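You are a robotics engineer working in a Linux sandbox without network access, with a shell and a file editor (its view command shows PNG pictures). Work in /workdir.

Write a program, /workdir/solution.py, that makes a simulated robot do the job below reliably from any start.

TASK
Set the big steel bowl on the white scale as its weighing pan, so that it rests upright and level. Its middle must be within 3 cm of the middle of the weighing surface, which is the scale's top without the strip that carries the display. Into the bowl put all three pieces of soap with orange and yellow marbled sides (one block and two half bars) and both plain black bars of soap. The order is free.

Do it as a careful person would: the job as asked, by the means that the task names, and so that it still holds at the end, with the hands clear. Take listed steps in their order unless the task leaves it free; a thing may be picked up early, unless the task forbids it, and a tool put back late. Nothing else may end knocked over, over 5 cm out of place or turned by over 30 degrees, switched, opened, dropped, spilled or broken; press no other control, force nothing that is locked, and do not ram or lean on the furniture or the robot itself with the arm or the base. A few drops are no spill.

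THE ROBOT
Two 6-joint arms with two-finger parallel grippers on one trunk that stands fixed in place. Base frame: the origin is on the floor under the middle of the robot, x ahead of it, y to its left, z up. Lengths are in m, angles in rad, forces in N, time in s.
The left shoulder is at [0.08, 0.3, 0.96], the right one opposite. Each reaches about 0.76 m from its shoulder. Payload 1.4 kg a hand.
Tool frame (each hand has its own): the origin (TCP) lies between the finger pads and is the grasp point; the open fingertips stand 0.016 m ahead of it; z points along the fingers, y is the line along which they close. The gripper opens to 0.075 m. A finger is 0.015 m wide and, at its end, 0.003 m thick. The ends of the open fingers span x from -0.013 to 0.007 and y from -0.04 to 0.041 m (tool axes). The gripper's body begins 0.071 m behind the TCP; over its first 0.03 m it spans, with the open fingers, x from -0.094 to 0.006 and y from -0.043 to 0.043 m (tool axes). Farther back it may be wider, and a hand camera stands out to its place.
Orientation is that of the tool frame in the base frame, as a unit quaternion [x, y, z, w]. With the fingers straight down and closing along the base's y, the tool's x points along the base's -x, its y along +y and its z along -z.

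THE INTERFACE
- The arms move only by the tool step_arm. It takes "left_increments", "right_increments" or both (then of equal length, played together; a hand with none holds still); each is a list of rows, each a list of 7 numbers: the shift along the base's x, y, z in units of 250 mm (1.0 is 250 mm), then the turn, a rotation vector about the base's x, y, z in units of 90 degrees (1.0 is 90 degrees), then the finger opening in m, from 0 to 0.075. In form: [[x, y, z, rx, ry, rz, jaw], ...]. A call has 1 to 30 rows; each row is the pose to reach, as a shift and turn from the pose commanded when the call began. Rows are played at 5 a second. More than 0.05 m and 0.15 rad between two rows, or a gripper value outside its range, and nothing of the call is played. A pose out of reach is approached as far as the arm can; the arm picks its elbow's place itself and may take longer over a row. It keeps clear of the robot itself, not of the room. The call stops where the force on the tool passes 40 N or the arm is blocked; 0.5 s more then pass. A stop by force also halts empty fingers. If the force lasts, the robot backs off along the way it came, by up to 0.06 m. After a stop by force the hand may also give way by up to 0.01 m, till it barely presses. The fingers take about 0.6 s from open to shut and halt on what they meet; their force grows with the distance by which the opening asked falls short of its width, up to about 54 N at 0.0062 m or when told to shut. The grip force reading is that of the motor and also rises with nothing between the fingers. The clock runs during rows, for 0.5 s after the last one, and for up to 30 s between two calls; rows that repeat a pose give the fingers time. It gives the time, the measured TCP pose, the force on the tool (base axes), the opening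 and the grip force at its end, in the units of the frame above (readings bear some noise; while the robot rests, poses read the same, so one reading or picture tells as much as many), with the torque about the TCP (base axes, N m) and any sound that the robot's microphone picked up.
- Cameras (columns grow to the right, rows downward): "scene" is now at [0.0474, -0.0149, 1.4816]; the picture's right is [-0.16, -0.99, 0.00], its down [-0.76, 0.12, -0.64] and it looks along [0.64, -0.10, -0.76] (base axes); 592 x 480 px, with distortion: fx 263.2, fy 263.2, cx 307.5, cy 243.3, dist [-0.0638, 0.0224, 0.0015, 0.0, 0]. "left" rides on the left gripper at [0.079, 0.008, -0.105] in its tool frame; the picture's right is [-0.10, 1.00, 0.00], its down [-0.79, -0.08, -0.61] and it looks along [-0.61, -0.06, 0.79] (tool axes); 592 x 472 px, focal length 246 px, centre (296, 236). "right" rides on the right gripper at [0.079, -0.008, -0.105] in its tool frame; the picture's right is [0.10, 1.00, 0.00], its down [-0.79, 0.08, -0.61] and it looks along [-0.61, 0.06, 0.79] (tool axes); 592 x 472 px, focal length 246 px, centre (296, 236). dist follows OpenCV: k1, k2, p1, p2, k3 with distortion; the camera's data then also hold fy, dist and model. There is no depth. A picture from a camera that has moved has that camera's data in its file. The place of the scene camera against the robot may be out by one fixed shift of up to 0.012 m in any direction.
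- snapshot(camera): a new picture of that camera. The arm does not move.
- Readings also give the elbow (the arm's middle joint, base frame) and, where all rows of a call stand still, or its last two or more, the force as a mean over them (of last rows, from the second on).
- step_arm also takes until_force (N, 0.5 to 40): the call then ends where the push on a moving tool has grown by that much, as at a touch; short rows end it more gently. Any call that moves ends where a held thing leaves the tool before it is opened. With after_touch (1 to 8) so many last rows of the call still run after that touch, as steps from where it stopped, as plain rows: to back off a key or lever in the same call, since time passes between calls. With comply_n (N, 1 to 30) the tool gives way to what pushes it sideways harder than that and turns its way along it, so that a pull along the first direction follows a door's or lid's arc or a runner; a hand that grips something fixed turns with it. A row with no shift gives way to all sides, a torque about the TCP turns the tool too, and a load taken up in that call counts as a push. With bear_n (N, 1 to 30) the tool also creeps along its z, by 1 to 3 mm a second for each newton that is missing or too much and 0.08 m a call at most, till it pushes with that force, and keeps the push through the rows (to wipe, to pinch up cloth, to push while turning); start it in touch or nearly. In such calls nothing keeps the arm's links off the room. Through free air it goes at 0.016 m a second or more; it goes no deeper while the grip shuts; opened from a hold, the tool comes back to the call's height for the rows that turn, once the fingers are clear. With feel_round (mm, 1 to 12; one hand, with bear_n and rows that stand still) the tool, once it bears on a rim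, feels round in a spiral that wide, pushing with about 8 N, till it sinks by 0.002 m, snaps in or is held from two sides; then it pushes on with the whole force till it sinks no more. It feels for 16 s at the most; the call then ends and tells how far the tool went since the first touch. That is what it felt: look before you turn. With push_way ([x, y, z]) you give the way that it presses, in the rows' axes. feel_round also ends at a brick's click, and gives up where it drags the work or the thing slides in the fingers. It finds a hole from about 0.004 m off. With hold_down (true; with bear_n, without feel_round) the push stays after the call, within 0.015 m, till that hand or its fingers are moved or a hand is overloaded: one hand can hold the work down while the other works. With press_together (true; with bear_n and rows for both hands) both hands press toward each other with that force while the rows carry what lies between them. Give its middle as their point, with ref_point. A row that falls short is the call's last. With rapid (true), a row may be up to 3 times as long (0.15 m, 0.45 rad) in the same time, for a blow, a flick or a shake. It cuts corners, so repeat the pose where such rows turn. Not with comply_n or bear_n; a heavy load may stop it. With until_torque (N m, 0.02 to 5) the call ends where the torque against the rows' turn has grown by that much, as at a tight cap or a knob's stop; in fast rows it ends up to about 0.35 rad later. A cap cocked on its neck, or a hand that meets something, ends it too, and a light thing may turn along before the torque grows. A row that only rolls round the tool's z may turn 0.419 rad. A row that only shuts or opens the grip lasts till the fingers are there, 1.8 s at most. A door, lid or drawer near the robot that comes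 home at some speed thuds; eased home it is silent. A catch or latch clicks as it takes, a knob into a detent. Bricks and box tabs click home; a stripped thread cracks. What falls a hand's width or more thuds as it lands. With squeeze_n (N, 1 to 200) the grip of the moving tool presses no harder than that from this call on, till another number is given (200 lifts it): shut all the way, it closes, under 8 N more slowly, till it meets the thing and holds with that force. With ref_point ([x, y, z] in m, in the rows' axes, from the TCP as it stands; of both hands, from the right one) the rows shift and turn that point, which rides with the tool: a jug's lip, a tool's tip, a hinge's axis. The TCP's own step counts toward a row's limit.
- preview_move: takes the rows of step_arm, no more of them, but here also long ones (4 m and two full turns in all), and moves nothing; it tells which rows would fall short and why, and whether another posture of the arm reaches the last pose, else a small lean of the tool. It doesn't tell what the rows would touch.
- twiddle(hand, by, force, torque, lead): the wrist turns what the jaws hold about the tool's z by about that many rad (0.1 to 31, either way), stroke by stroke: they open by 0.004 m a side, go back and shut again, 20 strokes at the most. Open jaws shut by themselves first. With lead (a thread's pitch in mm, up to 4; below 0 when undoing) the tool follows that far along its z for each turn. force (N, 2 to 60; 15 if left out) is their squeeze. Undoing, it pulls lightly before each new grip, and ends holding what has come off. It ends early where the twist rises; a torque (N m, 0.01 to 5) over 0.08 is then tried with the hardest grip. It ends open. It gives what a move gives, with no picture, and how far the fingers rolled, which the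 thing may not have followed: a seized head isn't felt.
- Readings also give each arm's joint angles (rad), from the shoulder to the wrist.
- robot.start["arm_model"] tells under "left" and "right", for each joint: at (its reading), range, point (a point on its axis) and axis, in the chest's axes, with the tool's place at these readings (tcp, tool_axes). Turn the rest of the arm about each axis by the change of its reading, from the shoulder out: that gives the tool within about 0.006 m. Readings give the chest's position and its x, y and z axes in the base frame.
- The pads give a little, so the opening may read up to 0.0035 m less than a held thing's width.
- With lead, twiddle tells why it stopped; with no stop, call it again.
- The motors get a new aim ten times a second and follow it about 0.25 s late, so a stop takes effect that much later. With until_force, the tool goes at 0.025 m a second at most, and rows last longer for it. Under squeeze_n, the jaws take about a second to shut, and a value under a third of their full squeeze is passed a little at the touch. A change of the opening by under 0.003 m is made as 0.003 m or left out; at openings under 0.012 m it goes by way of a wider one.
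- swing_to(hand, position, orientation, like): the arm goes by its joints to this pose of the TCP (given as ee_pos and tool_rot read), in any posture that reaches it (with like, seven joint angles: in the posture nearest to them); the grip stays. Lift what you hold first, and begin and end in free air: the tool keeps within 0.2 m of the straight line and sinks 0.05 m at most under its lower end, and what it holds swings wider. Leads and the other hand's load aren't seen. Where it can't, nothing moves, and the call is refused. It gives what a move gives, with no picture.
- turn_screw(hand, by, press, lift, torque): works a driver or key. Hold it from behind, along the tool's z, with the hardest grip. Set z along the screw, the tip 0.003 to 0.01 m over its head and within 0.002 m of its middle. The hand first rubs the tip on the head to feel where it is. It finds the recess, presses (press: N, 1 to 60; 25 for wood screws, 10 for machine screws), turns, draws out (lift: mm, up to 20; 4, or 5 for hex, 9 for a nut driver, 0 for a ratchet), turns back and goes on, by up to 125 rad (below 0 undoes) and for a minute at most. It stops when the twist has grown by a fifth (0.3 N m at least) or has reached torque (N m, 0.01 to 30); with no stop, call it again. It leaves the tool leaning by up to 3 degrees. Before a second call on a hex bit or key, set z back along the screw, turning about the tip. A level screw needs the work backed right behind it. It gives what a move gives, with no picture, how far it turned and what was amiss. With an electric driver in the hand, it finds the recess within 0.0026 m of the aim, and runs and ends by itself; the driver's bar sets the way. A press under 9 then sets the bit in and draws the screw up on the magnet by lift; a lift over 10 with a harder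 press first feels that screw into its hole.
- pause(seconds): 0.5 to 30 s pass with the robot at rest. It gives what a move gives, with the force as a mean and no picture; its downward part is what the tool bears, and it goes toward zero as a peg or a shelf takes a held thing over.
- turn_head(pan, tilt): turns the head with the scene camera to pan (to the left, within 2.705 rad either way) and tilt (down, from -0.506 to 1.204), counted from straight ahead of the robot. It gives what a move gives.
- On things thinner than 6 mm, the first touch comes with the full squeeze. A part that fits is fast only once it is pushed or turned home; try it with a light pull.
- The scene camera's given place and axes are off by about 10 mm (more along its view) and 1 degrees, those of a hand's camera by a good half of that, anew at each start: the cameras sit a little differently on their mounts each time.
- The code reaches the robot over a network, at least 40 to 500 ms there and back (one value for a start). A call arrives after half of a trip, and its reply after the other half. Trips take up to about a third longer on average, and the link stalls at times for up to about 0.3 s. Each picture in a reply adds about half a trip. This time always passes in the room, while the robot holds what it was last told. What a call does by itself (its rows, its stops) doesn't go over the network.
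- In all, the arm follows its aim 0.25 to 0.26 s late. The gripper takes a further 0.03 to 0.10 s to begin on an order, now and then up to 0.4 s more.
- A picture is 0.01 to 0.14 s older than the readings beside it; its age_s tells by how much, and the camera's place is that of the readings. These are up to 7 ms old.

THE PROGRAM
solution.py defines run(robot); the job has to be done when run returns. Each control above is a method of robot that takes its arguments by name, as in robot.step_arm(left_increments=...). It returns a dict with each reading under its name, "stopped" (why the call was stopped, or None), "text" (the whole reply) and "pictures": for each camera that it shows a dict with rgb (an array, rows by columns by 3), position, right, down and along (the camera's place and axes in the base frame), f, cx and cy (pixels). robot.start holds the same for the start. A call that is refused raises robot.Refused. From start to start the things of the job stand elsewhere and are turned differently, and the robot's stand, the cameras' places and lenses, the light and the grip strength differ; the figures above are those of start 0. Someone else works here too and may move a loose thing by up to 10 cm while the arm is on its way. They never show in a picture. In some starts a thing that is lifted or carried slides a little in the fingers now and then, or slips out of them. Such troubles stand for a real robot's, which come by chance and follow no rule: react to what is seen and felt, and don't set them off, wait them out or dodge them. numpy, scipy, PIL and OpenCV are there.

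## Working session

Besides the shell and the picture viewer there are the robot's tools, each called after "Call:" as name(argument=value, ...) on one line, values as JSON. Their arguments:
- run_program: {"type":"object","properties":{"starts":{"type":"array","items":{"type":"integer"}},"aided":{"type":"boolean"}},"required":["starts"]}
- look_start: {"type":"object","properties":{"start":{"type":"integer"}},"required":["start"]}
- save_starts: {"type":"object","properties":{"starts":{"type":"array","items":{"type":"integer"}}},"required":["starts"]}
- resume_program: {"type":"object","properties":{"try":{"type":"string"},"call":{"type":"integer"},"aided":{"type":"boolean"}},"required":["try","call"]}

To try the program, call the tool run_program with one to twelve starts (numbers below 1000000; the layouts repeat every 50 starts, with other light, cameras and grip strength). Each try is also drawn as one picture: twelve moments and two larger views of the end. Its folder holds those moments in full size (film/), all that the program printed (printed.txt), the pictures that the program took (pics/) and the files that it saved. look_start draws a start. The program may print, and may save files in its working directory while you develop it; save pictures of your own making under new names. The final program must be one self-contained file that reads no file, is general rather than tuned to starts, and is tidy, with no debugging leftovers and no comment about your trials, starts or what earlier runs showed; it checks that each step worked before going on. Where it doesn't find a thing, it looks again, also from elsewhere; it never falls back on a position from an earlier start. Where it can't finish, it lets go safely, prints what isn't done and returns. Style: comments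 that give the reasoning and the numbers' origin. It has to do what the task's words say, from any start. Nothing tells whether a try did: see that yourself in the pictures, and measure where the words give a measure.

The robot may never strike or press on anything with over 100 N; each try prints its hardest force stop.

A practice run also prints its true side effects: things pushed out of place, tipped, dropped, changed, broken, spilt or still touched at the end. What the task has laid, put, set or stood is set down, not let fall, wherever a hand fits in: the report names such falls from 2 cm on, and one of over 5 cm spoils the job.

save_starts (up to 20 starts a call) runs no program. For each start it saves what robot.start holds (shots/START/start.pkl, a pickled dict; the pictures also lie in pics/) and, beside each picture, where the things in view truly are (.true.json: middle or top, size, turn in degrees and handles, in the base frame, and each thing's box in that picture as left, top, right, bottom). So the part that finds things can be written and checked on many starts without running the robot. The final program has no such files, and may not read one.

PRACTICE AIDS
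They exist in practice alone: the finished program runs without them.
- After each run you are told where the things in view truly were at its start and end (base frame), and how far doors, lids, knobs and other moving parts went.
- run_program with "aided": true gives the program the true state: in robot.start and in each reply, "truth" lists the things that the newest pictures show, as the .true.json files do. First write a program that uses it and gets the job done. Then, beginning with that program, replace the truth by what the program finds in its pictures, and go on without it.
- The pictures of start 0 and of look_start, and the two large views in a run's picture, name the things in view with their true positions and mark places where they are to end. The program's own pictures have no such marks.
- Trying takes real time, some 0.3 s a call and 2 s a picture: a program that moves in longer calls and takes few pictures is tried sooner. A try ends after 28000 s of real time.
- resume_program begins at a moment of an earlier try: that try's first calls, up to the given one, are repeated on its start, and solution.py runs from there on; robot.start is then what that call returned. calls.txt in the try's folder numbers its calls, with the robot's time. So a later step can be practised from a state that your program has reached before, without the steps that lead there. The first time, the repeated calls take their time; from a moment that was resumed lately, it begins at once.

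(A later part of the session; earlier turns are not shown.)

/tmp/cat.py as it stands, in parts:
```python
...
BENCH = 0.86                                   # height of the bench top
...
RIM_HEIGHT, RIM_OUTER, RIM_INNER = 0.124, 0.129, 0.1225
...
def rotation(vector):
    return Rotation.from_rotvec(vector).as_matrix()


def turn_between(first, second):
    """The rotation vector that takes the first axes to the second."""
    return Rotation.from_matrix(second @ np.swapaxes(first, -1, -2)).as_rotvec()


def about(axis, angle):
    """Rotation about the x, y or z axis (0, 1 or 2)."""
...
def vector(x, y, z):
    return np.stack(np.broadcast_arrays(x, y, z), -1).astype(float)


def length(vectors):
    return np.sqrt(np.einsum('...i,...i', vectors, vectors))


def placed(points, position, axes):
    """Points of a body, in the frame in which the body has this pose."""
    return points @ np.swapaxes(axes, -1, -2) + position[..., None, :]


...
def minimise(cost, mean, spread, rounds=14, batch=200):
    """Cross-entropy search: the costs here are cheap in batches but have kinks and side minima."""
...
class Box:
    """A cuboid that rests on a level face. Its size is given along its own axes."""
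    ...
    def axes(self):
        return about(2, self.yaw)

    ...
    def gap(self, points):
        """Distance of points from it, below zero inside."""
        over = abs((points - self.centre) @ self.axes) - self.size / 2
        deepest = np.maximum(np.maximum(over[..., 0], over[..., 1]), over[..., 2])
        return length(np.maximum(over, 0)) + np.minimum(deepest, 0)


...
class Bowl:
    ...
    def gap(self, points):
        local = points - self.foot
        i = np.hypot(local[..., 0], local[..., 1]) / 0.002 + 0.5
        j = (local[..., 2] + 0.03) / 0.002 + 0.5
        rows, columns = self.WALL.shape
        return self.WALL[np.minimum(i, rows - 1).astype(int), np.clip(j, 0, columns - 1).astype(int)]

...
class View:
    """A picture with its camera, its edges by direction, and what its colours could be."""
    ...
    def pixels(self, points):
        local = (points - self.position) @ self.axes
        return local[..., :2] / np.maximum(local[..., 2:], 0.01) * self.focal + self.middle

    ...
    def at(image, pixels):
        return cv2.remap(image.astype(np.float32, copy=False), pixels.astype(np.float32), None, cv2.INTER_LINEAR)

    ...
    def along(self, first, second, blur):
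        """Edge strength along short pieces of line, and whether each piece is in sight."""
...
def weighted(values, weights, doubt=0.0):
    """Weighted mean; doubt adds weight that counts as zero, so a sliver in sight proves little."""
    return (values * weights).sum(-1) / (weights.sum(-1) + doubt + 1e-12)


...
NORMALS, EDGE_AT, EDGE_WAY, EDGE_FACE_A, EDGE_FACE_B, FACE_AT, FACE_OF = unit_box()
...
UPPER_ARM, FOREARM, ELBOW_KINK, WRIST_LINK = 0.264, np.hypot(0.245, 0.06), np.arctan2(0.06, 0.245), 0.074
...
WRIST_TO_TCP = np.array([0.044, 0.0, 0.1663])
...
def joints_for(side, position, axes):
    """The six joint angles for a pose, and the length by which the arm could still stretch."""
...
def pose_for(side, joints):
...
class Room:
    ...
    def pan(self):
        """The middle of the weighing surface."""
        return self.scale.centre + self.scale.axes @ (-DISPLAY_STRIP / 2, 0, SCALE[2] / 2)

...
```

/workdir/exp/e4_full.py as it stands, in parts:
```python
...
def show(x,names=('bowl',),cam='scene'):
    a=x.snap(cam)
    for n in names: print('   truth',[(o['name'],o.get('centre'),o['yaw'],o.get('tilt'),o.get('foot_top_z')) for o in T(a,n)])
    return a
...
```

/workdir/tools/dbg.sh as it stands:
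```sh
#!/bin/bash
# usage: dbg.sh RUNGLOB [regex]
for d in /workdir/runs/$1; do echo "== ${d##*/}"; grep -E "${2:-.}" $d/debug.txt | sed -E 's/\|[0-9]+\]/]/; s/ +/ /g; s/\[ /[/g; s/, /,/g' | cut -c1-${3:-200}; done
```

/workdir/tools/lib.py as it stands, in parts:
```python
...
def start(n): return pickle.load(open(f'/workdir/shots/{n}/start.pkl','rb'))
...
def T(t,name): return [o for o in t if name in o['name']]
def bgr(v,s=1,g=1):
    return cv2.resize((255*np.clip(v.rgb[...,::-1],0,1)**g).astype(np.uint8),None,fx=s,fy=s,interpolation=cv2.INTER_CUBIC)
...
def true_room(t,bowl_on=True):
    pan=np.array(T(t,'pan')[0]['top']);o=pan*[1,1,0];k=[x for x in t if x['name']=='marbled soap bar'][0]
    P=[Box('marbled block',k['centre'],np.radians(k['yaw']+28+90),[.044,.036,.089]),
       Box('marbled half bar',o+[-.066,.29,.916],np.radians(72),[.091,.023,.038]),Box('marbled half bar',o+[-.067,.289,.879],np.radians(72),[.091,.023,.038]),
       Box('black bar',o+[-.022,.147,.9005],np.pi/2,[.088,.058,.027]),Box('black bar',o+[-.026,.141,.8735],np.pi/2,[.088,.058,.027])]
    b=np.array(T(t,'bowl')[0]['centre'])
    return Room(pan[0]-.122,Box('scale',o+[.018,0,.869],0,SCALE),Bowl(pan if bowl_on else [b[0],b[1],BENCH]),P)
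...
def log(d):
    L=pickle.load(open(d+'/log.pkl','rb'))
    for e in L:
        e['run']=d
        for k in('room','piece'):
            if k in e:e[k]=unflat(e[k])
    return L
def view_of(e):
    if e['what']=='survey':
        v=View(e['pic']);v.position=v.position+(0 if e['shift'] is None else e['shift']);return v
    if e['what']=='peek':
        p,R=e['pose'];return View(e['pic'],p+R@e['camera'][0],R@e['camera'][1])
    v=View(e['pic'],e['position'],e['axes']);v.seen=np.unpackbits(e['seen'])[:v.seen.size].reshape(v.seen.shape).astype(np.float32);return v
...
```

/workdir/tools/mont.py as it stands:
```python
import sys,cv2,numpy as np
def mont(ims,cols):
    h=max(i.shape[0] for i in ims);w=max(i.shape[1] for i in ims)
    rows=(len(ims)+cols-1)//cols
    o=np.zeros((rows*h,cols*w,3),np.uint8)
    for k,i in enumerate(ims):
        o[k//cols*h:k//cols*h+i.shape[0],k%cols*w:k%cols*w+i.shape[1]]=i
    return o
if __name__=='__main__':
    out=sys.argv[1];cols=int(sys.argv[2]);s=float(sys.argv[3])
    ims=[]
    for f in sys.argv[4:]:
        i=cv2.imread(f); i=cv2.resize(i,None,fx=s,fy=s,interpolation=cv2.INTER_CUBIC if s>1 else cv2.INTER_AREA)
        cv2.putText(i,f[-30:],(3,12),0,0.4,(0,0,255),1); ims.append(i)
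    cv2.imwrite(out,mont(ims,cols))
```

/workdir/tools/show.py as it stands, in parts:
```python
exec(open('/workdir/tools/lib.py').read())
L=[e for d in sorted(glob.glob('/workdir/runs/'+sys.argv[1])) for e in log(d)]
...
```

```bash
cd /workdir && cat > /tmp/gt.py <<'E'
exec(open('/workdir/tools/lib.py').read())
def lines_of(view):
    gray=(255*np.sqrt(view.rgb.mean(2))).astype(np.uint8)
    ends=cv2.createLineSegmentDetector().detect(gray)[0].reshape(-1,2,2)
    ends=ends[view.at(view.seen,ends).min(1)>.5]; L=length(ends[:,0]-ends[:,1]); ends=ends[L>12]; L=L[L>12]
    rays=vector(*np.moveaxis((ends-view.middle)/view.focal,-1,0),1)@view.axes.T
    N=np.cross(rays[:,0],rays[:,1]); N/=length(N)[:,None]
    return N,L
def level(view):
    N,L=lines_of(view); w=np.minimum(L,120)
    def cost(sig):
        def f(t):
            d=abs(N@np.swapaxes(rotation(t),1,2)).min(2)
            return -(w*np.exp(-.5*(d/np.hypot(sig,0.35/L))**2)).sum(1)/w.sum()+0.005*np.square(t/0.08).sum(1)
        return f
    R=[minimise(cost(0.004),minimise(cost(s),np.zeros(3),[0.07]*3,7,300)[0],[0.015]*3,8,150) for s in(0.03,0.015,0.015,0.008)]
    return min(R,key=lambda r:r[1])
def true_boxes(t,held):
    B=[]
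    for o in t:
        n=o['name']
        if 'soap' not in n or 'size' not in o or o.get('tilt',0)>2 or 'crumb' in n or 'shaving' in n or o['foot_top_z'][0]>0.93: continue
        y=np.radians(o['yaw']);s=o['size']
        if n=='marbled soap half bar': y+=np.radians(162);s=[.091,.023,.038]
        if n=='marbled soap bar': y+=np.radians(118);s=[.044,.036,.089]
        if held is not None and length(np.array(o['centre'])-held)<.1: continue
        b=T(t,'bowl')
        if b and length((np.array(o['centre'])-b[0]['centre'])[:2])<.11: continue
        B.append(Box(n,o['centre'],y,s))
    return B
def gt(e,pan,bowl):
    v=view_of(e); b,c=level(v); R=rotation(b); tcp=e['pose'][0]
    v.axes=R@v.axes; v.position=tcp+R@(v.position-tcp)
    B=true_boxes(e['truth'],tcp if len(e['load']) else None)
    tb=T(e['truth'],'bowl'); foot=np.array(tb[0]['centre'])-[0,0,.062] if tb else None
    A=[];Bb=[];W=[]
    for x in B:
        eye=(v.position-x.centre)@x.axes; f=eye@NORMALS.T-np.tile(x.size,2)/2>0; k=f[EDGE_FACE_A]|f[EDGE_FACE_B]
        a,bb=[placed((EDGE_AT+s*EDGE_WAY)[k]*x.size,x.centre,x.axes) for s in(-.02,.02)]
        A+=[a];Bb+=[bb];W+=[(EDGE_WAY@x.size)[k]/10]
    y=np.arange(-.5,.8,.01);A+=[vector(pan[0]-.114+(-0.004),y-.002,BENCH)];Bb+=[vector(pan[0]-.118,y+.002,BENCH)];W+=[np.full(len(y),.004)]
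    if foot is not None and tb[0]['tilt']<2:
        an=np.linspace(0,2*np.pi,90,endpoint=False)
        for r,h in((RIM_OUTER,0),(RIM_INNER,-.0015)):
            A+=[foot+vector(r*np.cos(an-.01),r*np.sin(an-.01),RIM_HEIGHT+h)];Bb+=[foot+vector(r*np.cos(an+.01),r*np.sin(an+.01),RIM_HEIGHT+h)];W+=[np.full(90,.009)]
    A,Bb,W=map(np.concatenate,(A,Bb,W)); M=(A+Bb)/2
    ray=M[:,None]+(v.position-M)[:,None]/length(v.position-M)[:,None,None]*np.arange(.006,.3,.004)[:,None]
    ray_ok=np.arange(.006,.3,.004)<length(v.position-M)[:,None]
    g=np.min([x.gap(ray) for x in B]+([Bowl(foot).gap(ray)+.001] if foot is not None else [])+[np.ones(ray.shape[:2])],0)
    k=(np.where(ray_ok,g,1).min(1)>-0.001)&(((M-v.position)@v.axes)[:,2]>.03)
    A,Bb,W=A[k],Bb[k],W[k]; W=W*np.sqrt(length(v.pixels(A)-v.pixels(Bb))/length(A-Bb)).clip(0,70)
    def cost(bl):
        def f(t):
            s,se=v.along(A-t[:,None],Bb-t[:,None],bl); return -weighted(s,se*W,0.2*W.sum())+.002*np.square(t/.015).sum(1)
        return f
    C=[]
    for sp in(.008,.015,.02,.025):
        t,_=minimise(cost(3),np.zeros(3),[sp]*3,6,300);t,_=minimise(cost(1),t,[.004]*3,6,120);C.append(minimise(cost(0),t,[.0015]*3,7,100))
    t,c2=min(C,key=lambda r:r[1])
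    return dict(run=e['run'],call=e['call'],arm=e['arm'],what=e['what'],reading=e['reading'],true=(tcp+t,R@e['pose'][1]),manh=-c,score=-c2,held=len(e['load'])>0,pose=e['pose'],fits=e['fits'],cam=(v.position+t,v.axes))
out=[]
for d in sorted(glob.glob('runs/01[67]_*'))[int(sys.argv[1])::2]:
    L=log(d);pan=np.array(T(L[0]['truth'],'pan')[0]['top'])
    for e in L:
        if e['what'].startswith('sight'): out.append(dict(gt(e,pan,None),head=L[0]['room'].pan-pan))
pickle.dump(out,open('/tmp/gt%s.pkl'%sys.argv[1],'wb'))
E
(OMP_NUM_THREADS=1 python /tmp/gt.py 0 & OMP_NUM_THREADS=1 python /tmp/gt.py 1; wait) 2>&1 | tail; python - <<'E'
exec(open('/workdir/tools/lib.py').read())
G=sum([pickle.load(open('/tmp/gt%d.pkl'%i,'rb')) for i in(0,1)],[]);print(len(G))
for g in G:
    if g['run'].endswith(('start17',)):
        s=1 if g['arm']=='left' else -1
        q=joints_for(s,*g['reading'])[0]
        print(g['call'],g['arm'][0],g['what'][6:],'%.2f'%g['score'],'q',np.degrees(q).round().astype(int),'dp',((g['true'][0]-g['reading'][0])*1000).round().astype(int),'dR',np.degrees(turn_between(g['reading'][1],g['true'][1])).round(1))
E
```

```text
332
10 r bowl 0.20 q [-18  37  36  50   9   9] dp [ -2   4 -10] dR [1.  4.2 0.2]
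12 r bowl 0.23 q [-18  36  40  44   9  10] dp [  6   1 -13] dR [0.6 3.7 1.5]
60 l piece 0.31 q [ 14  34  37  83 -15 -97] dp [ 2 -2 -6] dR [-0.6  4.4 -0. ]
67 l piece 0.30 q [ 13  34  36  83 -14 -97] dp [ 1 -2 -8] dR [-0.5  4.1  0.1]
75 l piece 0.26 q [-33  44  36  84  41  85] dp [ 3 11  4] dR [ 3.8  3.1 -0.7]
78 l piece 0.25 q [-35  47  43  77  40  84] dp [ 7 10  1] dR [4.2 2.8 0.2]
83 l piece 0.24 q [-34  46  49  70  40  85] dp [ 6  7 -1] dR [ 4.1  2.9 -0.1]
101 l bowl 0.37 q [-34  42  22  52  -4 -36] dp [  2   9 -17] dR [ 3.8  4.1 -0.2]
104 l bowl 0.33 q [-33  44  17  53  -4 -37] dp [  4   9 -21] dR [ 3.6  4.2 -0.6]
131 l piece 0.30 q [-28  48  22  81  46 -84] dp [ 0 11 -4] dR [ 2.3  3.4 -0.7]
138 l piece 0.26 q [-28  48  20  81  46 -83] dp [ 0 12 -7] dR [ 2.4  3.4 -0.5]
141 l piece 0.32 q [-28  45  42  74  47 -87] dp [ 0  5 -4] dR [2.6 3.9 0.1]
143 l piece 0.30 q [-25  41  54  61  42 -81] dp [-2  5 -6] dR [ 1.8  4.1 -0.5]
150 l piece 0.32 q [-13  50  20  70 -35  59] dp [ -3   6 -13] dR [2.8 4.7 0.2]
161 l piece 0.31 q [-14  46  19  69 -34  59] dp [ -4  10 -17] dR [3.  5.5 0.4]
167 l piece 0.30 q [-14  55  14  72 -35  65] dp [ -8   7 -17] dR [2.7 4.5 0.2]
170 l piece 0.26 q [-15  56  18  65 -35  63] dp [ -6  11 -13] dR [3.7 5.1 0.6]
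186 l bowl 0.28 q [-35  43  23  46   2   6] dp [  6  10 -19] dR [4.  4.4 0.1]
189 l bowl 0.26 q [-35  38  35  40   0   5] dp [  0  10 -17] dR [4.  4.3 0.2]
217 l piece 0.29 q [-14  47  21  71 -33  59] dp [-6  9 -9] dR [2.8 4.9 0.2]
219 l piece 0.31 q [-15  52  27  64 -32  60] dp [ -2   6 -11] dR [2.9 4.7 0.5]
222 l piece 0.24 q [-16  58  21  65 -32  60] dp [ -3   6 -13] dR [3.4 4.6 2.1]
239 l bowl 0.26 q [-36  45  23  48   1   0] dp [ -1  10 -17] dR [3.9 4.3 0.1]
242 l bowl 0.26 q [-36  40  29  47   0  -1] dp [  5   9 -19] dR [4.  4.2 0.7]
268 l piece 0.31 q [ 15  28  43  82 -21 -98] dp [-3 -4 -7] dR [-0.5  2.7  0.2]
270 l piece 0.31 q [ 13  29  39  82 -16 -89] dp [ 4  0 -5] dR [-1.1  5.2 -0.4]
273 l piece 0.34 q [ 10  40  35  82 -11 -88] dp [-1 -1 -7] dR [-0.2  3.7 -0. ]
277 l piece 0.34 q [ 10  40  41  78  -9 -89] dp [-2 -1 -9] dR [-0.5  3.3 -0.1]
294 l bowl 0.26 q [-35  44  21  49   7  17] dp [  5   9 -20] dR [4.1 4.4 0.3]
300 l bowl 0.26 q [-36  47  17  48   8  16] dp [  5  10 -21] dR [4.1 4.4 0.3]
322 l piece 0.32 q [-30  43  35  80  52 -85] dp [ 4 12 -4] dR [ 2.5  3.6 -0.2]
325 l piece 0.36 q [-28  39  55  62  50 -86] dp [ 0  5 -6] dR [ 2.2  3.8 -0.3]
328 l piece 0.35 q [-27  41  58  56  51 -85] dp [ 0  6 -5] dR [ 1.8  3.8 -0.6]
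340 l piece 0.31 q [-25  44  33  82  41 -88] dp [ 1 10 -4] dR [2.  3.9 0. ]
342 l piece 0.31 q [-27  47  39  78  43 -93] dp [-1  6 -3] dR [ 1.7  3.5 -0.1]
345 l piece 0.31 q [-25  44  48  68  41 -89] dp [-2  2 -5] dR [3.6 3.9 0.5]
356 l bowl 0.22 q [-31  46  23  45  -1  11] dp [  1  10 -20] dR [3.8 7.  0.5]
358 l bowl 0.30 q [-32  45  20  49  -1  10] dp [ -1  11 -17] dR [3.8 4.3 0.3]
```

```bash
cd /workdir && cat > /tmp/m2.py <<'E'
exec(open('/workdir/tools/lib.py').read())
from scipy.optimize import least_squares
G=sum([pickle.load(open('/tmp/gt%d.pkl'%i,'rb')) for i in(0,1)],[])
G=[g for g in G if g['score']>.2]
side=np.array([1 if g['arm']=='left' else -1 for g in G])
Q=np.array([joints_for(s,*g['reading'])[0] for s,g in zip(side,G)])
keys=sorted({(g['run'][-11:],g['arm']) for g in G});K=np.array([keys.index((g['run'][-11:],g['arm'])) for g in G])
TP=np.array([g['true'][0] for g in G])-side[:,None]*[0,.3,0];TR=np.array([g['true'][1] for g in G])
def jac(q):
    p,R=pose_for(0,q);J=np.zeros(q.shape[:-1]+(6,6))
    for i in range(6):
        p2,R2=pose_for(0,q+1e-5*np.eye(6)[i]);J[...,:3,i]=(p2-p)/1e-5;J[...,3:,i]=turn_between(R,R2)/1e-5
    return p,R,J
p,R,J=jac(Q);Y=np.c_[TP-p,turn_between(R,TR)]
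print('raw mean',Y.mean(0)*[1e3,1e3,1e3,57,57,57],'sd',Y.std(0)*[1e3,1e3,1e3,57,57,57])
# torque per joint of a unit mass in the hand
com=R@np.array([-0.044,0,-0.1]); tau=-(J[:,2,:]+np.cross(np.moveaxis(J[:,3:,:],1,2),com[:,None])[...,2])
S=np.array([.003]*3+[.008]*3)
def fit(nscale,so):
    def model(x):
        c=x[:6];m=x[6:12];o=x[12:12+6*len(keys)].reshape(-1,6);sc=x[12+6*len(keys):]
        return c*tau*(1+nscale*sc[K][:,None])+m+o[K],o,sc
    def res(x):
        dq,o,sc=model(x);r=((J@dq[...,None])[...,0]-Y)/S
        return np.r_[(r/(1+r**2/4)**.25).ravel(),o.ravel()/so,sc/.3,x[6:12]/.003,x[:6]/1]
    x=least_squares(res,np.zeros(12+7*len(keys))).x;dq,o,sc=model(x)
    r=((J@dq[...,None])[...,0]-Y)*[1e3,1e3,1e3,57,57,57]
    print('c',x[:6],'mean',np.degrees(x[6:12]).round(2),'\n off sd',np.degrees(o.std(0)).round(2),'scale',sc.round(2),'\n res',(1.48*np.median(abs(r),0)).round(2),np.percentile(abs(r),95,0).round(1),abs(r).max(0).round(1))
    return x,o,r
print('tau mean',tau.mean(0),tau.std(0))
fit(0,1e-5);x,o,r=fit(0,.02);
for k,oo in zip(keys,o):
    if k[1]=='left':print(k,np.degrees(oo).round(1))
fit(1,.02)
E
python /tmp/m2.py
```

```text
raw mean [-0.848  0.989 -1.838  0.661  0.269 -0.031] sd [2.907 5.15  6.794 1.604 2.533 1.329]
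tau mean [ 0.     0.457  0.297  0.055 -0.003 -0.   ] [0.    0.057 0.035 0.039 0.03  0.   ]
c [ 0.     0.024  0.02   0.039  0.075 -0.   ] mean [-0.05 -0.69 -0.19 -0.04  0.3   0.44] 
 off sd [0. 0. 0. 0. 0. 0.] scale [0. 0. 0. 0. 0. 0. 0. 0. 0. 0. 0. 0. 0. 0. 0. 0. 0. 0. 0. 0.] 
 res [2.11 4.36 4.38 1.74 1.94 1.24] [ 6.2  9.5 16.   3.1  4.8  2.5] [ 8.6 39.6 20.   3.9  6.8  4.3]
c [0.    0.021 0.011 0.029 0.027 0.   ] mean [-0.05 -0.18 -0.04  0.03  0.09  0.11] 
 off sd [0.5  1.53 2.02 2.36 0.75 1.8 ] scale [0. 0. 0. 0. 0. 0. 0. 0. 0. 0. 0. 0. 0. 0. 0. 0. 0. 0. 0. 0.] 
 res [2.27 2.63 1.76 0.42 0.48 0.49] [6.4 6.4 3.6 1.  1.2 1.1] [ 9.9 39.7  7.9  1.8  3.3  2.8]
('/016_start0', 'left') [-0.7 -0.3 -0.2  0.1  1.4  1. ]
('/016_start2', 'left') [-0.2 -2.5  2.9 -2.8 -0.6 -0.1]
('/017_start1', 'left') [ 0.1 -0.1 -0.2  0.2  0.1  2.4]
('/017_start3', 'left') [ 0.1 -1.3  1.  -1.1  0.2 -2.2]
('/017_start4', 'left') [-0.2 -1.3  1.  -1.2  0.4 -1.9]
('/017_start6', 'left') [-0.7 -3.8  4.2 -4.1  1.4 -0.8]
('/017_start7', 'left') [ 0.4 -0.5  0.3 -0.3 -0.9  0.1]
('016_start10', 'left') [ 0.6  2.8 -4.2  5.  -0.  -2. ]
('017_start17', 'left') [ 0.5  3.4 -5.5  6.1  0.6  0.4]
('017_start20', 'left') [-0.5 -0.  -0.6  0.8  1.8  1.8]
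('017_start34', 'left') [-0.  -1.3  1.5 -1.7 -0.1  1.3]
c [ 0.     0.056 -0.105  0.224 -0.018 -0.   ] mean [-0.04 -0.23  0.23 -0.02  0.09  0.11] 
 off sd [0.5  1.03 1.47 2.15 0.75 1.81] scale [-0.28 -0.18 -0.86  0.16 -0.48 -0.8  -0.02 -0.85 -0.17 -1.23 -0.45  0.1   0.24 -0.22  0.68  0.22 -0.68 -0.4  -0.92 -0.25] 
 res [2.32 2.58 1.82 0.39 0.45 0.48] [6.3 6.7 4.  1.  1.1 1.1] [ 8.9 39.8  7.2  2.   3.   2.8]
```

```bash
cd /workdir && cat > /tmp/w1.py <<'E'
exec(open('/workdir/tools/lib.py').read())
ims=[]
for n,name in((0,'left'),(0,'right'),(1,'left'),(1,'right'),(5,'left'),(5,'right'),(7,'left'),(7,'right')):
    s=start(n);v=View(s['pictures']['scene']);side=1 if name=='left' else -1
    p=np.array(s[name+'_ee_pos']);R=Rotation.from_quat(s[name+'_tool_rot']).as_matrix()
    q=joints_for(side,p,R)[0];pitch=q[1]+q[2]+ELBOW_KINK+q[3]-np.pi/2
    F=about(2,q[0])@about(1,pitch);w=p-R@WRIST_TO_TCP
    S=4;im=bgr(v,S,.6)
    def circ(c,r,col):
        d=((c-v.position)@v.axes)[2];cv2.circle(im,tuple(((v.pixels(c)+.5)*S).astype(int)),int(r/d*v.focal[0]*S),col,1,cv2.LINE_AA)
    circ(w,.035,(0,255,0));circ(w+.058*F[:,2],.033,(0,0,255));circ(w-WRIST_LINK*F[:,0],.035,(255,0,0))
    c=(v.pixels(w)*S).astype(int);im=np.pad(im,((200,200),(200,200),(0,0)))[c[1]+20:c[1]+400,c[0]+20:c[0]+380];ims.append(im)
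cv2.imwrite('view/a.png',mont(ims,4))
E
python /tmp/w1.py
```

```text
(no output)
```

View /workdir/view/a.png

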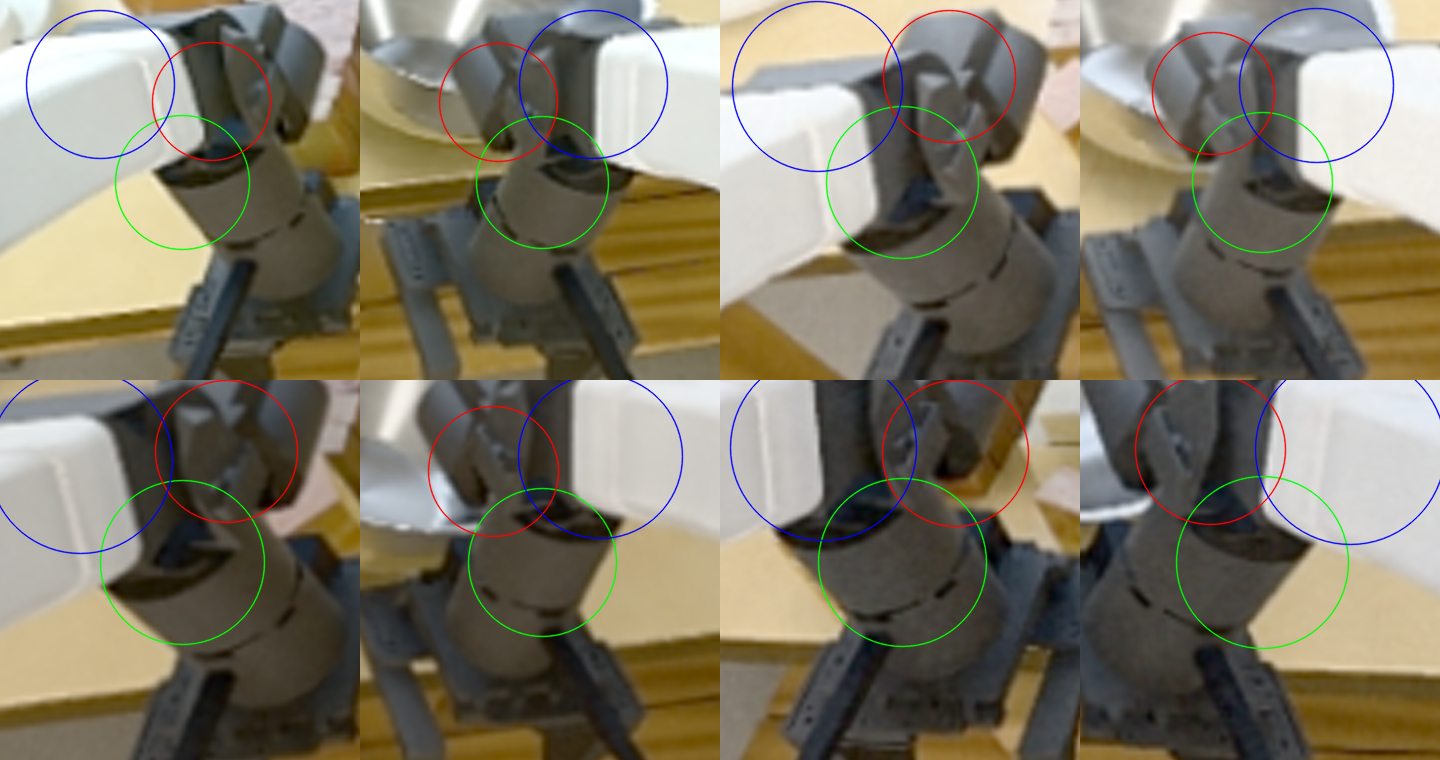

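```bash
cd /workdir && cat >> /tmp/m2.py <<'E'
print('-----')
from scipy.optimize import minimize
left=np.array([k[1]=='left' for k in keys])
def spread(q): return np.sqrt(np.square((jac(np.array(q))[2][:3]@o[left].T)).sum(0).mean())*1000
for q in([0,.466,1.628,1.045,0,0],[0,.7,.8,1.3,0,0],[0,.8,.4,.8,0,0],[0,.5,1,1.3,0,0]):print(q,pose_for(0,np.array(q,float))[0],round(spread(q),1))
def simulate(so,sp,qref,pn,sag,verbose=False):
    E=[];N=[]
    for k in range(len(keys)):
        P=np.diag(np.r_[np.radians(so),.006,.006,.002]**2);x=np.zeros(9)
        H=np.c_[jac(np.array(qref))[2][:3],np.zeros((3,3))];P=P-P@H.T@np.linalg.solve(H@P@H.T+sp**2*np.eye(3),H@P)
        last=None
        for i in np.nonzero(K==k)[0]:
            H=np.c_[J[i],np.eye(6)[:,:3]];y=Y[i]-J[i]@(sag*tau[i]);y[:2]+=G[i]['head'][:2]
            P=P+np.diag(np.r_[[np.radians(pn[0])]*6,pn[1],pn[1],pn[2]]**2)
            e0=y-H@x
            for rows,s in((slice(3,6),np.radians(.7)),(slice(0,3),.002)):
                h=H[rows];Sx=h@P@h.T+s*s*np.eye(3);inn=y[rows]-h@x;Kg=P@h.T@np.linalg.inv(Sx);x=x+Kg@inn;P=P-Kg@h@P
            E.append(np.r_[e0[:3]*1000,np.degrees(e0[3:]),inn*1000,np.sqrt(np.diag(Sx))*1000]);N.append(0 if last is None else 1 if length(p[i]-last)>.08 else 2);last=p[i]
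    E,N=np.array(E),np.array(N)
    for n,name in enumerate(('first','new place','same place')):
        print('  %-10s'%name,(N==n).sum(),'rms',np.sqrt(np.square(E[N==n].clip(-20,20)).mean(0)).round(1),'max',np.percentile(abs(E[N==n][:,:3]),97,0).round(0))
sag=np.array([0,.021,.011,.029,.027,0])
for args in(([.7,2,3,3,1,2],1,[0,.7,.8,1.3,0,0],(.1,.002,.001),sag*0),([.7,2,3,3,1,2],1,[0,.7,.8,1.3,0,0],(.1,.002,.001),sag),([.7,3,4,4,1.2,2],.004,[0,.6,.8,1.3,0,0],(.1,.002,.001),sag),([3,3,3,3,3,3],.004,[0,.6,.8,1.3,0,0],(.1,.002,.001),sag),([3,3,3,3,3,3],.006,[0,.6,.8,1.3,0,0],(.1,.002,.001),sag*0)):
    print(args[:4],args[4].any());simulate(*args)
E
python /tmp/m2.py | sed -n '/-----/,$p'
```

```text
-----
[0, 0.466, 1.628, 1.045, 0, 0] [0.318 0.    0.847] 4.3
[0, 0.7, 0.8, 1.3, 0, 0] [0.482 0.    0.936] 5.4
[0, 0.8, 0.4, 0.8, 0, 0] [0.666 0.    1.052] 11.5
[0, 0.5, 1, 1.3, 0, 0] [0.439 0.    0.966] 4.3
([0.7, 2, 3, 3, 1, 2], 1, [0, 0.7, 0.8, 1.3, 0, 0], (0.1, 0.002, 0.001)) False
  first      20 rms [10.4 10.9  4.1  1.7  2.3  1.6 11.  10.5  7.1 10.7  8.8 12.8] max [22. 20.  8.]
  new place  104 rms [2.8 3.9 2.9 0.6 0.7 0.7 2.8 3.8 2.8 3.7 3.6 3. ] max [7. 8. 6.]
  same place 195 rms [2.6 3.5 1.7 0.5 0.5 0.5 2.6 3.5 1.8 3.4 3.4 2.9] max [7. 7. 4.]
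([0.7, 2, 3, 3, 1, 2], 1, [0, 0.7, 0.8, 1.3, 0, 0], (0.1, 0.002, 0.001)) True
  first      20 rms [10.3 10.9  6.2  1.7  2.3  1.6 11.4 10.5  7.4 10.7  8.8 12.8] max [22. 20. 11.]
  new place  104 rms [2.8 3.9 2.5 0.6 0.7 0.7 2.8 3.7 2.4 3.7 3.6 3. ] max [7. 8. 6.]
  same place 195 rms [2.6 3.5 1.7 0.5 0.5 0.5 2.6 3.5 1.8 3.4 3.4 2.9] max [6. 7. 4.]
([0.7, 3, 4, 4, 1.2, 2], 0.004, [0, 0.6, 0.8, 1.3, 0, 0], (0.1, 0.002, 0.001)) True
  first      20 rms [10.3 10.9  6.2  1.7  2.3  1.6 10.3 10.6  4.9  7.5  7.5  5.1] max [22. 20. 11.]
  new place  104 rms [2.8 4.1 2.5 0.5 0.7 0.7 2.8 4.  2.4 3.6 3.5 2.9] max [ 7. 10.  6.]
  same place 195 rms [2.6 3.5 1.7 0.5 0.5 0.5 2.6 3.5 1.7 3.4 3.4 2.9] max [7. 7. 4.]
([3, 3, 3, 3, 3, 3], 0.004, [0, 0.6, 0.8, 1.3, 0, 0], (0.1, 0.002, 0.001)) True
  first      20 rms [10.3 10.9  6.2  1.7  2.3  1.6 10.3 10.2  4.9  7.5  7.9  5.1] max [22. 20. 11.]
  new place  104 rms [2.8 4.  2.5 0.6 0.7 0.7 2.8 4.  2.4 3.6 3.5 2.9] max [ 7. 10.  6.]
  same place 195 rms [2.6 3.5 1.7 0.5 0.6 0.5 2.6 3.5 1.7 3.4 3.4 2.9] max [6. 7. 4.]
([3, 3, 3, 3, 3, 3], 0.006, [0, 0.6, 0.8, 1.3, 0, 0], (0.1, 0.002, 0.001)) False
  first      20 rms [10.4 10.9  4.1  1.7  2.3  1.6 10.3  9.9  3.6  8.2  9.   6.3] max [22. 20.  8.]
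  new place  104 rms [2.9 4.  2.9 0.6 0.7 0.7 2.8 3.9 2.7 3.7 3.6 2.9] max [7. 9. 6.]
  same place 195 rms [2.6 3.5 1.7 0.5 0.6 0.5 2.6 3.5 1.7 3.4 3.4 2.9] max [7. 7. 3.]
```

```bash
cd /workdir && grep -B6 -A3 "SETBACK the load" runs/017_start1/debug.txt | cut -c1-220; for r in 34 3; do grep -B4 "SETBACK something" runs/017_start$r/debug.txt | cut -c1-200; done; tools/dbg.sh '017_start[0-9]*' "peek release " 150 | grep -v "'ste'" | sed -E "s/bowl \(.*//; s/peek release//" | paste -sd' ' | sed 's/== /\n/g'
```

```text
[194|378]    piece 0.86[-3  1 -7][ 0 -1  2] err [-10  -5   3] [ 1.6 -0. ]
[197|383]    piece 0.75[2 3 4][ 0  1 -2] err [-13  -8  -1] [ 1.3 -1.5]
[200|386]    piece 0.72[0 0 0][2 1 0] err [-14  -7  -3] [-0.3 -2.2]
[205|395]    took 60
[206|395]    peek took ('tar', [546, 14, 901], -78.0, 1)
[207|398]    !! stopped in row 7 (left hand): the held thing left the tool; the commanded pose is now the measured one ['stopped in row 7 (left hand): the held thing left the tool; the commanded pose is now the measured 
[207|398] SETBACK the load slipped out of the fingers ['transfer', 'pick', 'move', 'play'] [[520, 49, 958], [253, -501, 1106]]
[211|409] SURVEY bowl [-9 -2  0] lack[-25,160,874]97/27 lack[-25,160,900]97/27
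[211|409]    truth steb[553,-133,940](92,0) marh[539,-138,941](157,9) marh[564,-111,905](167,10) marb[550,-134,902](57,90) tarr[535,31,900](-79,0) tarr[536,11,873](-90,0)
[211|409] GRIP black bar rel [-3 25  8] p[519  49 908] head -80 tilt 41 bank -0 w 58 back [-0.059  0.33   0.942] cost 0.128
[189|329]    !! None ['the left forearm leant on something, up to 7 N']
[190|330]    !! None ['the left forearm leant on something, up to 6 N']
[194|333]    piece 0.95[ 1  4 -2][ 2 -2 -2] err [9 4 6] [-6.2  2.4]
[204|345]    move miss [ -1   4 -14] lead [ -2  23 -36] slack 37
[204|345] SETBACK something is in the hand's way ['transfer', 'pick', 'approach'] [[545, 136, 898], [252, -500, 1105]]
[157|264]    piece 0.94[  1   5 -13][ 1 -2 -1] err [-6  5 17] [-2.7  1. ]
[160|267]    piece 0.61[6 1 3][ 1 -3 -2] err [-8  4 17] [-3.7  4.2]
[164|271]    piece 0.74[11 12 -7][-6  4 -3] err [-22 -12  17] [1.8 0.3]
[171|280]    move miss [  1   2 -12] lead [  9  11 -34] slack 52
[171|280] SETBACK something is in the hand's way ['transfer', 'pick', 'approach'] [[435, 198, 896], [252, -500, 1103]]

017_start1 [88]  ('mar',[-9,8,49],41.0,54) believed [-5 2 52]  [134]  ('mar',[-12,-1,69],156.0,5) believed [-13 -2 70]  [184]  ('mar',[11,40,56],148.0,12) believed [20 31 54]  [252]  ('tar',[-5,9,102],-41.0,7) believed [-2 8 102]  [311]  ('tar',[-7,14,122],-41.0,4) believed [-9 6 120]  
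017_start17 [120]  ('mar',[-47,6,62],72.0,83) believed [-40 -5 68]  [206]  ('tar',[-3,16,52],-40.0,8) believed [-2 14 52]  [258]  ('tar',[-13,9,72],-36.0,9) believed [-7 0 69]  [312]  ('mar',[41,39,77],37.0,64) believed [25 46 92]  [369]  ('mar',[3,46,100],160.0,8) believed [12 38 101]  
017_start20 [115]  ('mar',[-8,1,56],90.0,63) believed [-3 -3 57]  [166]  ('mar',[-21,13,72],161.0,8) believed [-10 6 64]  [216]  ('mar',[-39,-31,62],171.0,14) believed [-27 -34 60]  [269]  ('tar',[-4,16,89],-37.0,1) believed [-3 12 91]  [324]  ('tar',[-10,11,104],-38.0,8) believed [-8 9 103]  
017_start3 [101]  ('mar',[-26,7,40],67.0,79) believed [-18 3 36]  [146]  ('mar',[-21,8,66],161.0,1) believed [-13 3 62]  [221]  ('mar',[9,50,58],153.0,11) believed [27 34 49]  [264]  ('tar',[-10,-38,98],-34.0,2) believed [-15 -37 97]  [313]  ('tar',[34,37,69],-31.0,3) believed [36 34 68]  
017_start34 [122]  ('mar',[14,29,54],154.0,39) believed [20 26 47]  [174]  ('mar',[-16,9,61],160.0,10) believed [-10 8 58]  [318]  ('mar',[7,39,73],163.0,8) believed [18 31 70]  [413]  ('tar',[-18,-19,90],-43.0,2) believed [-21 -26 89]  [464]  ('tar',[-25,-32,104],-25.0,19) believed [-22 -41 104]  
017_start4 [103]  ('mar',[2,25,48],-97.0,54) believed [8 16 47]  [151]  ('mar',[-30,-7,61],160.0,5) believed [-23 -11 56]  [197]  ('mar',[-33,11,59],167.0,1) believed [-14 -2 52]  [245]  ('tar',[26,28,62],-35.0,5) believed [28 24 64]  [291]  ('tar',[-20,-25,82],-37.0,4) believed [-15 -25 81]  
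017_start6 [107]  ('mar',[-18,6,39],59.0,74) believed [-10 2 37]  [155]  ('mar',[-96,435,49],-89.0,1) believed [-71 279 39]  [245]  ('mar',[-56,415,47],-109.0,2) believed [-67 271 39]  
017_start7 [103]  ('mar',[-27,20,40],161.0,12) believed [-16 11 32]  [152]  ('mar',[-4,53,59],164.0,12) believed [12 38 40]  [196]  ('tar',[-13,7,63],-40.0,3) believed [-14 4 63]  [246]  ('tar',[-20,10,82],-36.0,3) believed [-18 -1 81]  [294]  ('mar',[33,48,88],-167.0,37) believed [42 39 80] 
```

```bash
cd /workdir && tools/dbg.sh '017_start1' "peek release|feel|LAY" 130 | tail -21; tools/dbg.sh '017_start20' "peek release|feel|LAY" 130 | sed -n '5,10p'
```

```text
[38] peek released ('ste',[553,-133,940],92.0,0)
[63] LAY p[-34 20 68] head -31 tilt 43 bank -0 mid [-13 8 48] back [-0.328 0.194 0.925] cost 0.054
[87] feel 10 lags 3 0 1 2 2 0 3 2 2 5 8 11 side [7 -4 3] above plan 0 range 11
[88] peek release ('mar',[-9,8,49],41.0,54) believed [-5 2 52] bowl ([553,-133,940],92.0,0)
[90] peek released ('mar',[-3,-1,24],57.0,90)
[111] LAY p[-39 22 77] head -42 tilt 41 bank -0 mid [-19 6 71] back [-0.332 0.3 0.894] cost 0.072
[133] feel 11 lags -3 -2 -3 -4 -4 -1 -4 -2 -4 -3 1 5 8 side [4 -4 3] above plan -6 range 26
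[134] peek release ('mar',[-12,-1,69],156.0,5) believed [-13 -2 70] bowl ([553,-133,940],92.0,0)
[136] peek released ('mar',[-14,-4,63],156.0,9)
[158] LAY p[-2 56 74] head -48 tilt 43 bank 12 mid [16 36 72] back [-0.334 0.239 0.912] cost 0.077
[183] feel 0 lags 0 5 3 5 5 4 4 4 2 1 2 0 2 side [-3 0 -1] above plan -19 range 15
[184] peek release ('mar',[11,40,56],148.0,12) believed [20 31 54] bowl ([553,-133,940],92.0,0)
[186] peek released ('mar',[17,34,34],162.0,15)
[227] LAY p[-37 34 109] head -38 tilt 44 bank -0 mid [-18 19 104] back [-0.465 0.366 0.806] cost 0.105
[251] feel 10 lags -1 -1 -1 -2 -1 1 0 -3 0 -1 -2 -1 -1 1 3 7 9 side [4 -3 4] above plan -14 range 55
[252] peek release ('tar',[-5,9,102],-41.0,7) believed [-2 8 102] bowl ([553,-133,940],92.0,0)
[254] peek released ('mar',[-13,-14,62],159.0,9)
[281] LAY p[-47 43 137] head -39 tilt 45 bank -1 mid [-30 23 130] back [-0.478 0.397 0.784] cost 0.130
[310] feel 12 lags 5 3 2 2 1 1 2 0 0 1 1 1 1 1 4 7 9 11 14 side [8 -8 9] above plan -25 range 49
[311] peek release ('tar',[-7,14,122],-41.0,4) believed [-9 6 120] bowl ([553,-133,940],92.0,0)
[313] peek released ('tar',[-9,8,115],-41.0,12)
[71] peek released ('ste',[603,-126,940],-145.0,0)
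[92] LAY p[-30 20 79] head -37 tilt 50 bank -0 mid [-7 0 64] back [-0.379 0.291 0.879] cost 0.079
[114] feel 0 lags 1 1 2 -1 -2 2 0 -1 0 -1 -1 side [0 0 0] above plan -10 range 9
[115] peek release ('mar',[-8,1,56],90.0,63) believed [-3 -3 57] bowl ([603,-126,940],-145.0,0)
[117] peek released ('mar',[-4,2,20],54.0,90)
[137] LAY p[-33 24 79] head -38 tilt 47 bank -0 mid [-13 8 79] back [-0.373 0.294 0.88 ] cost 0.082
```

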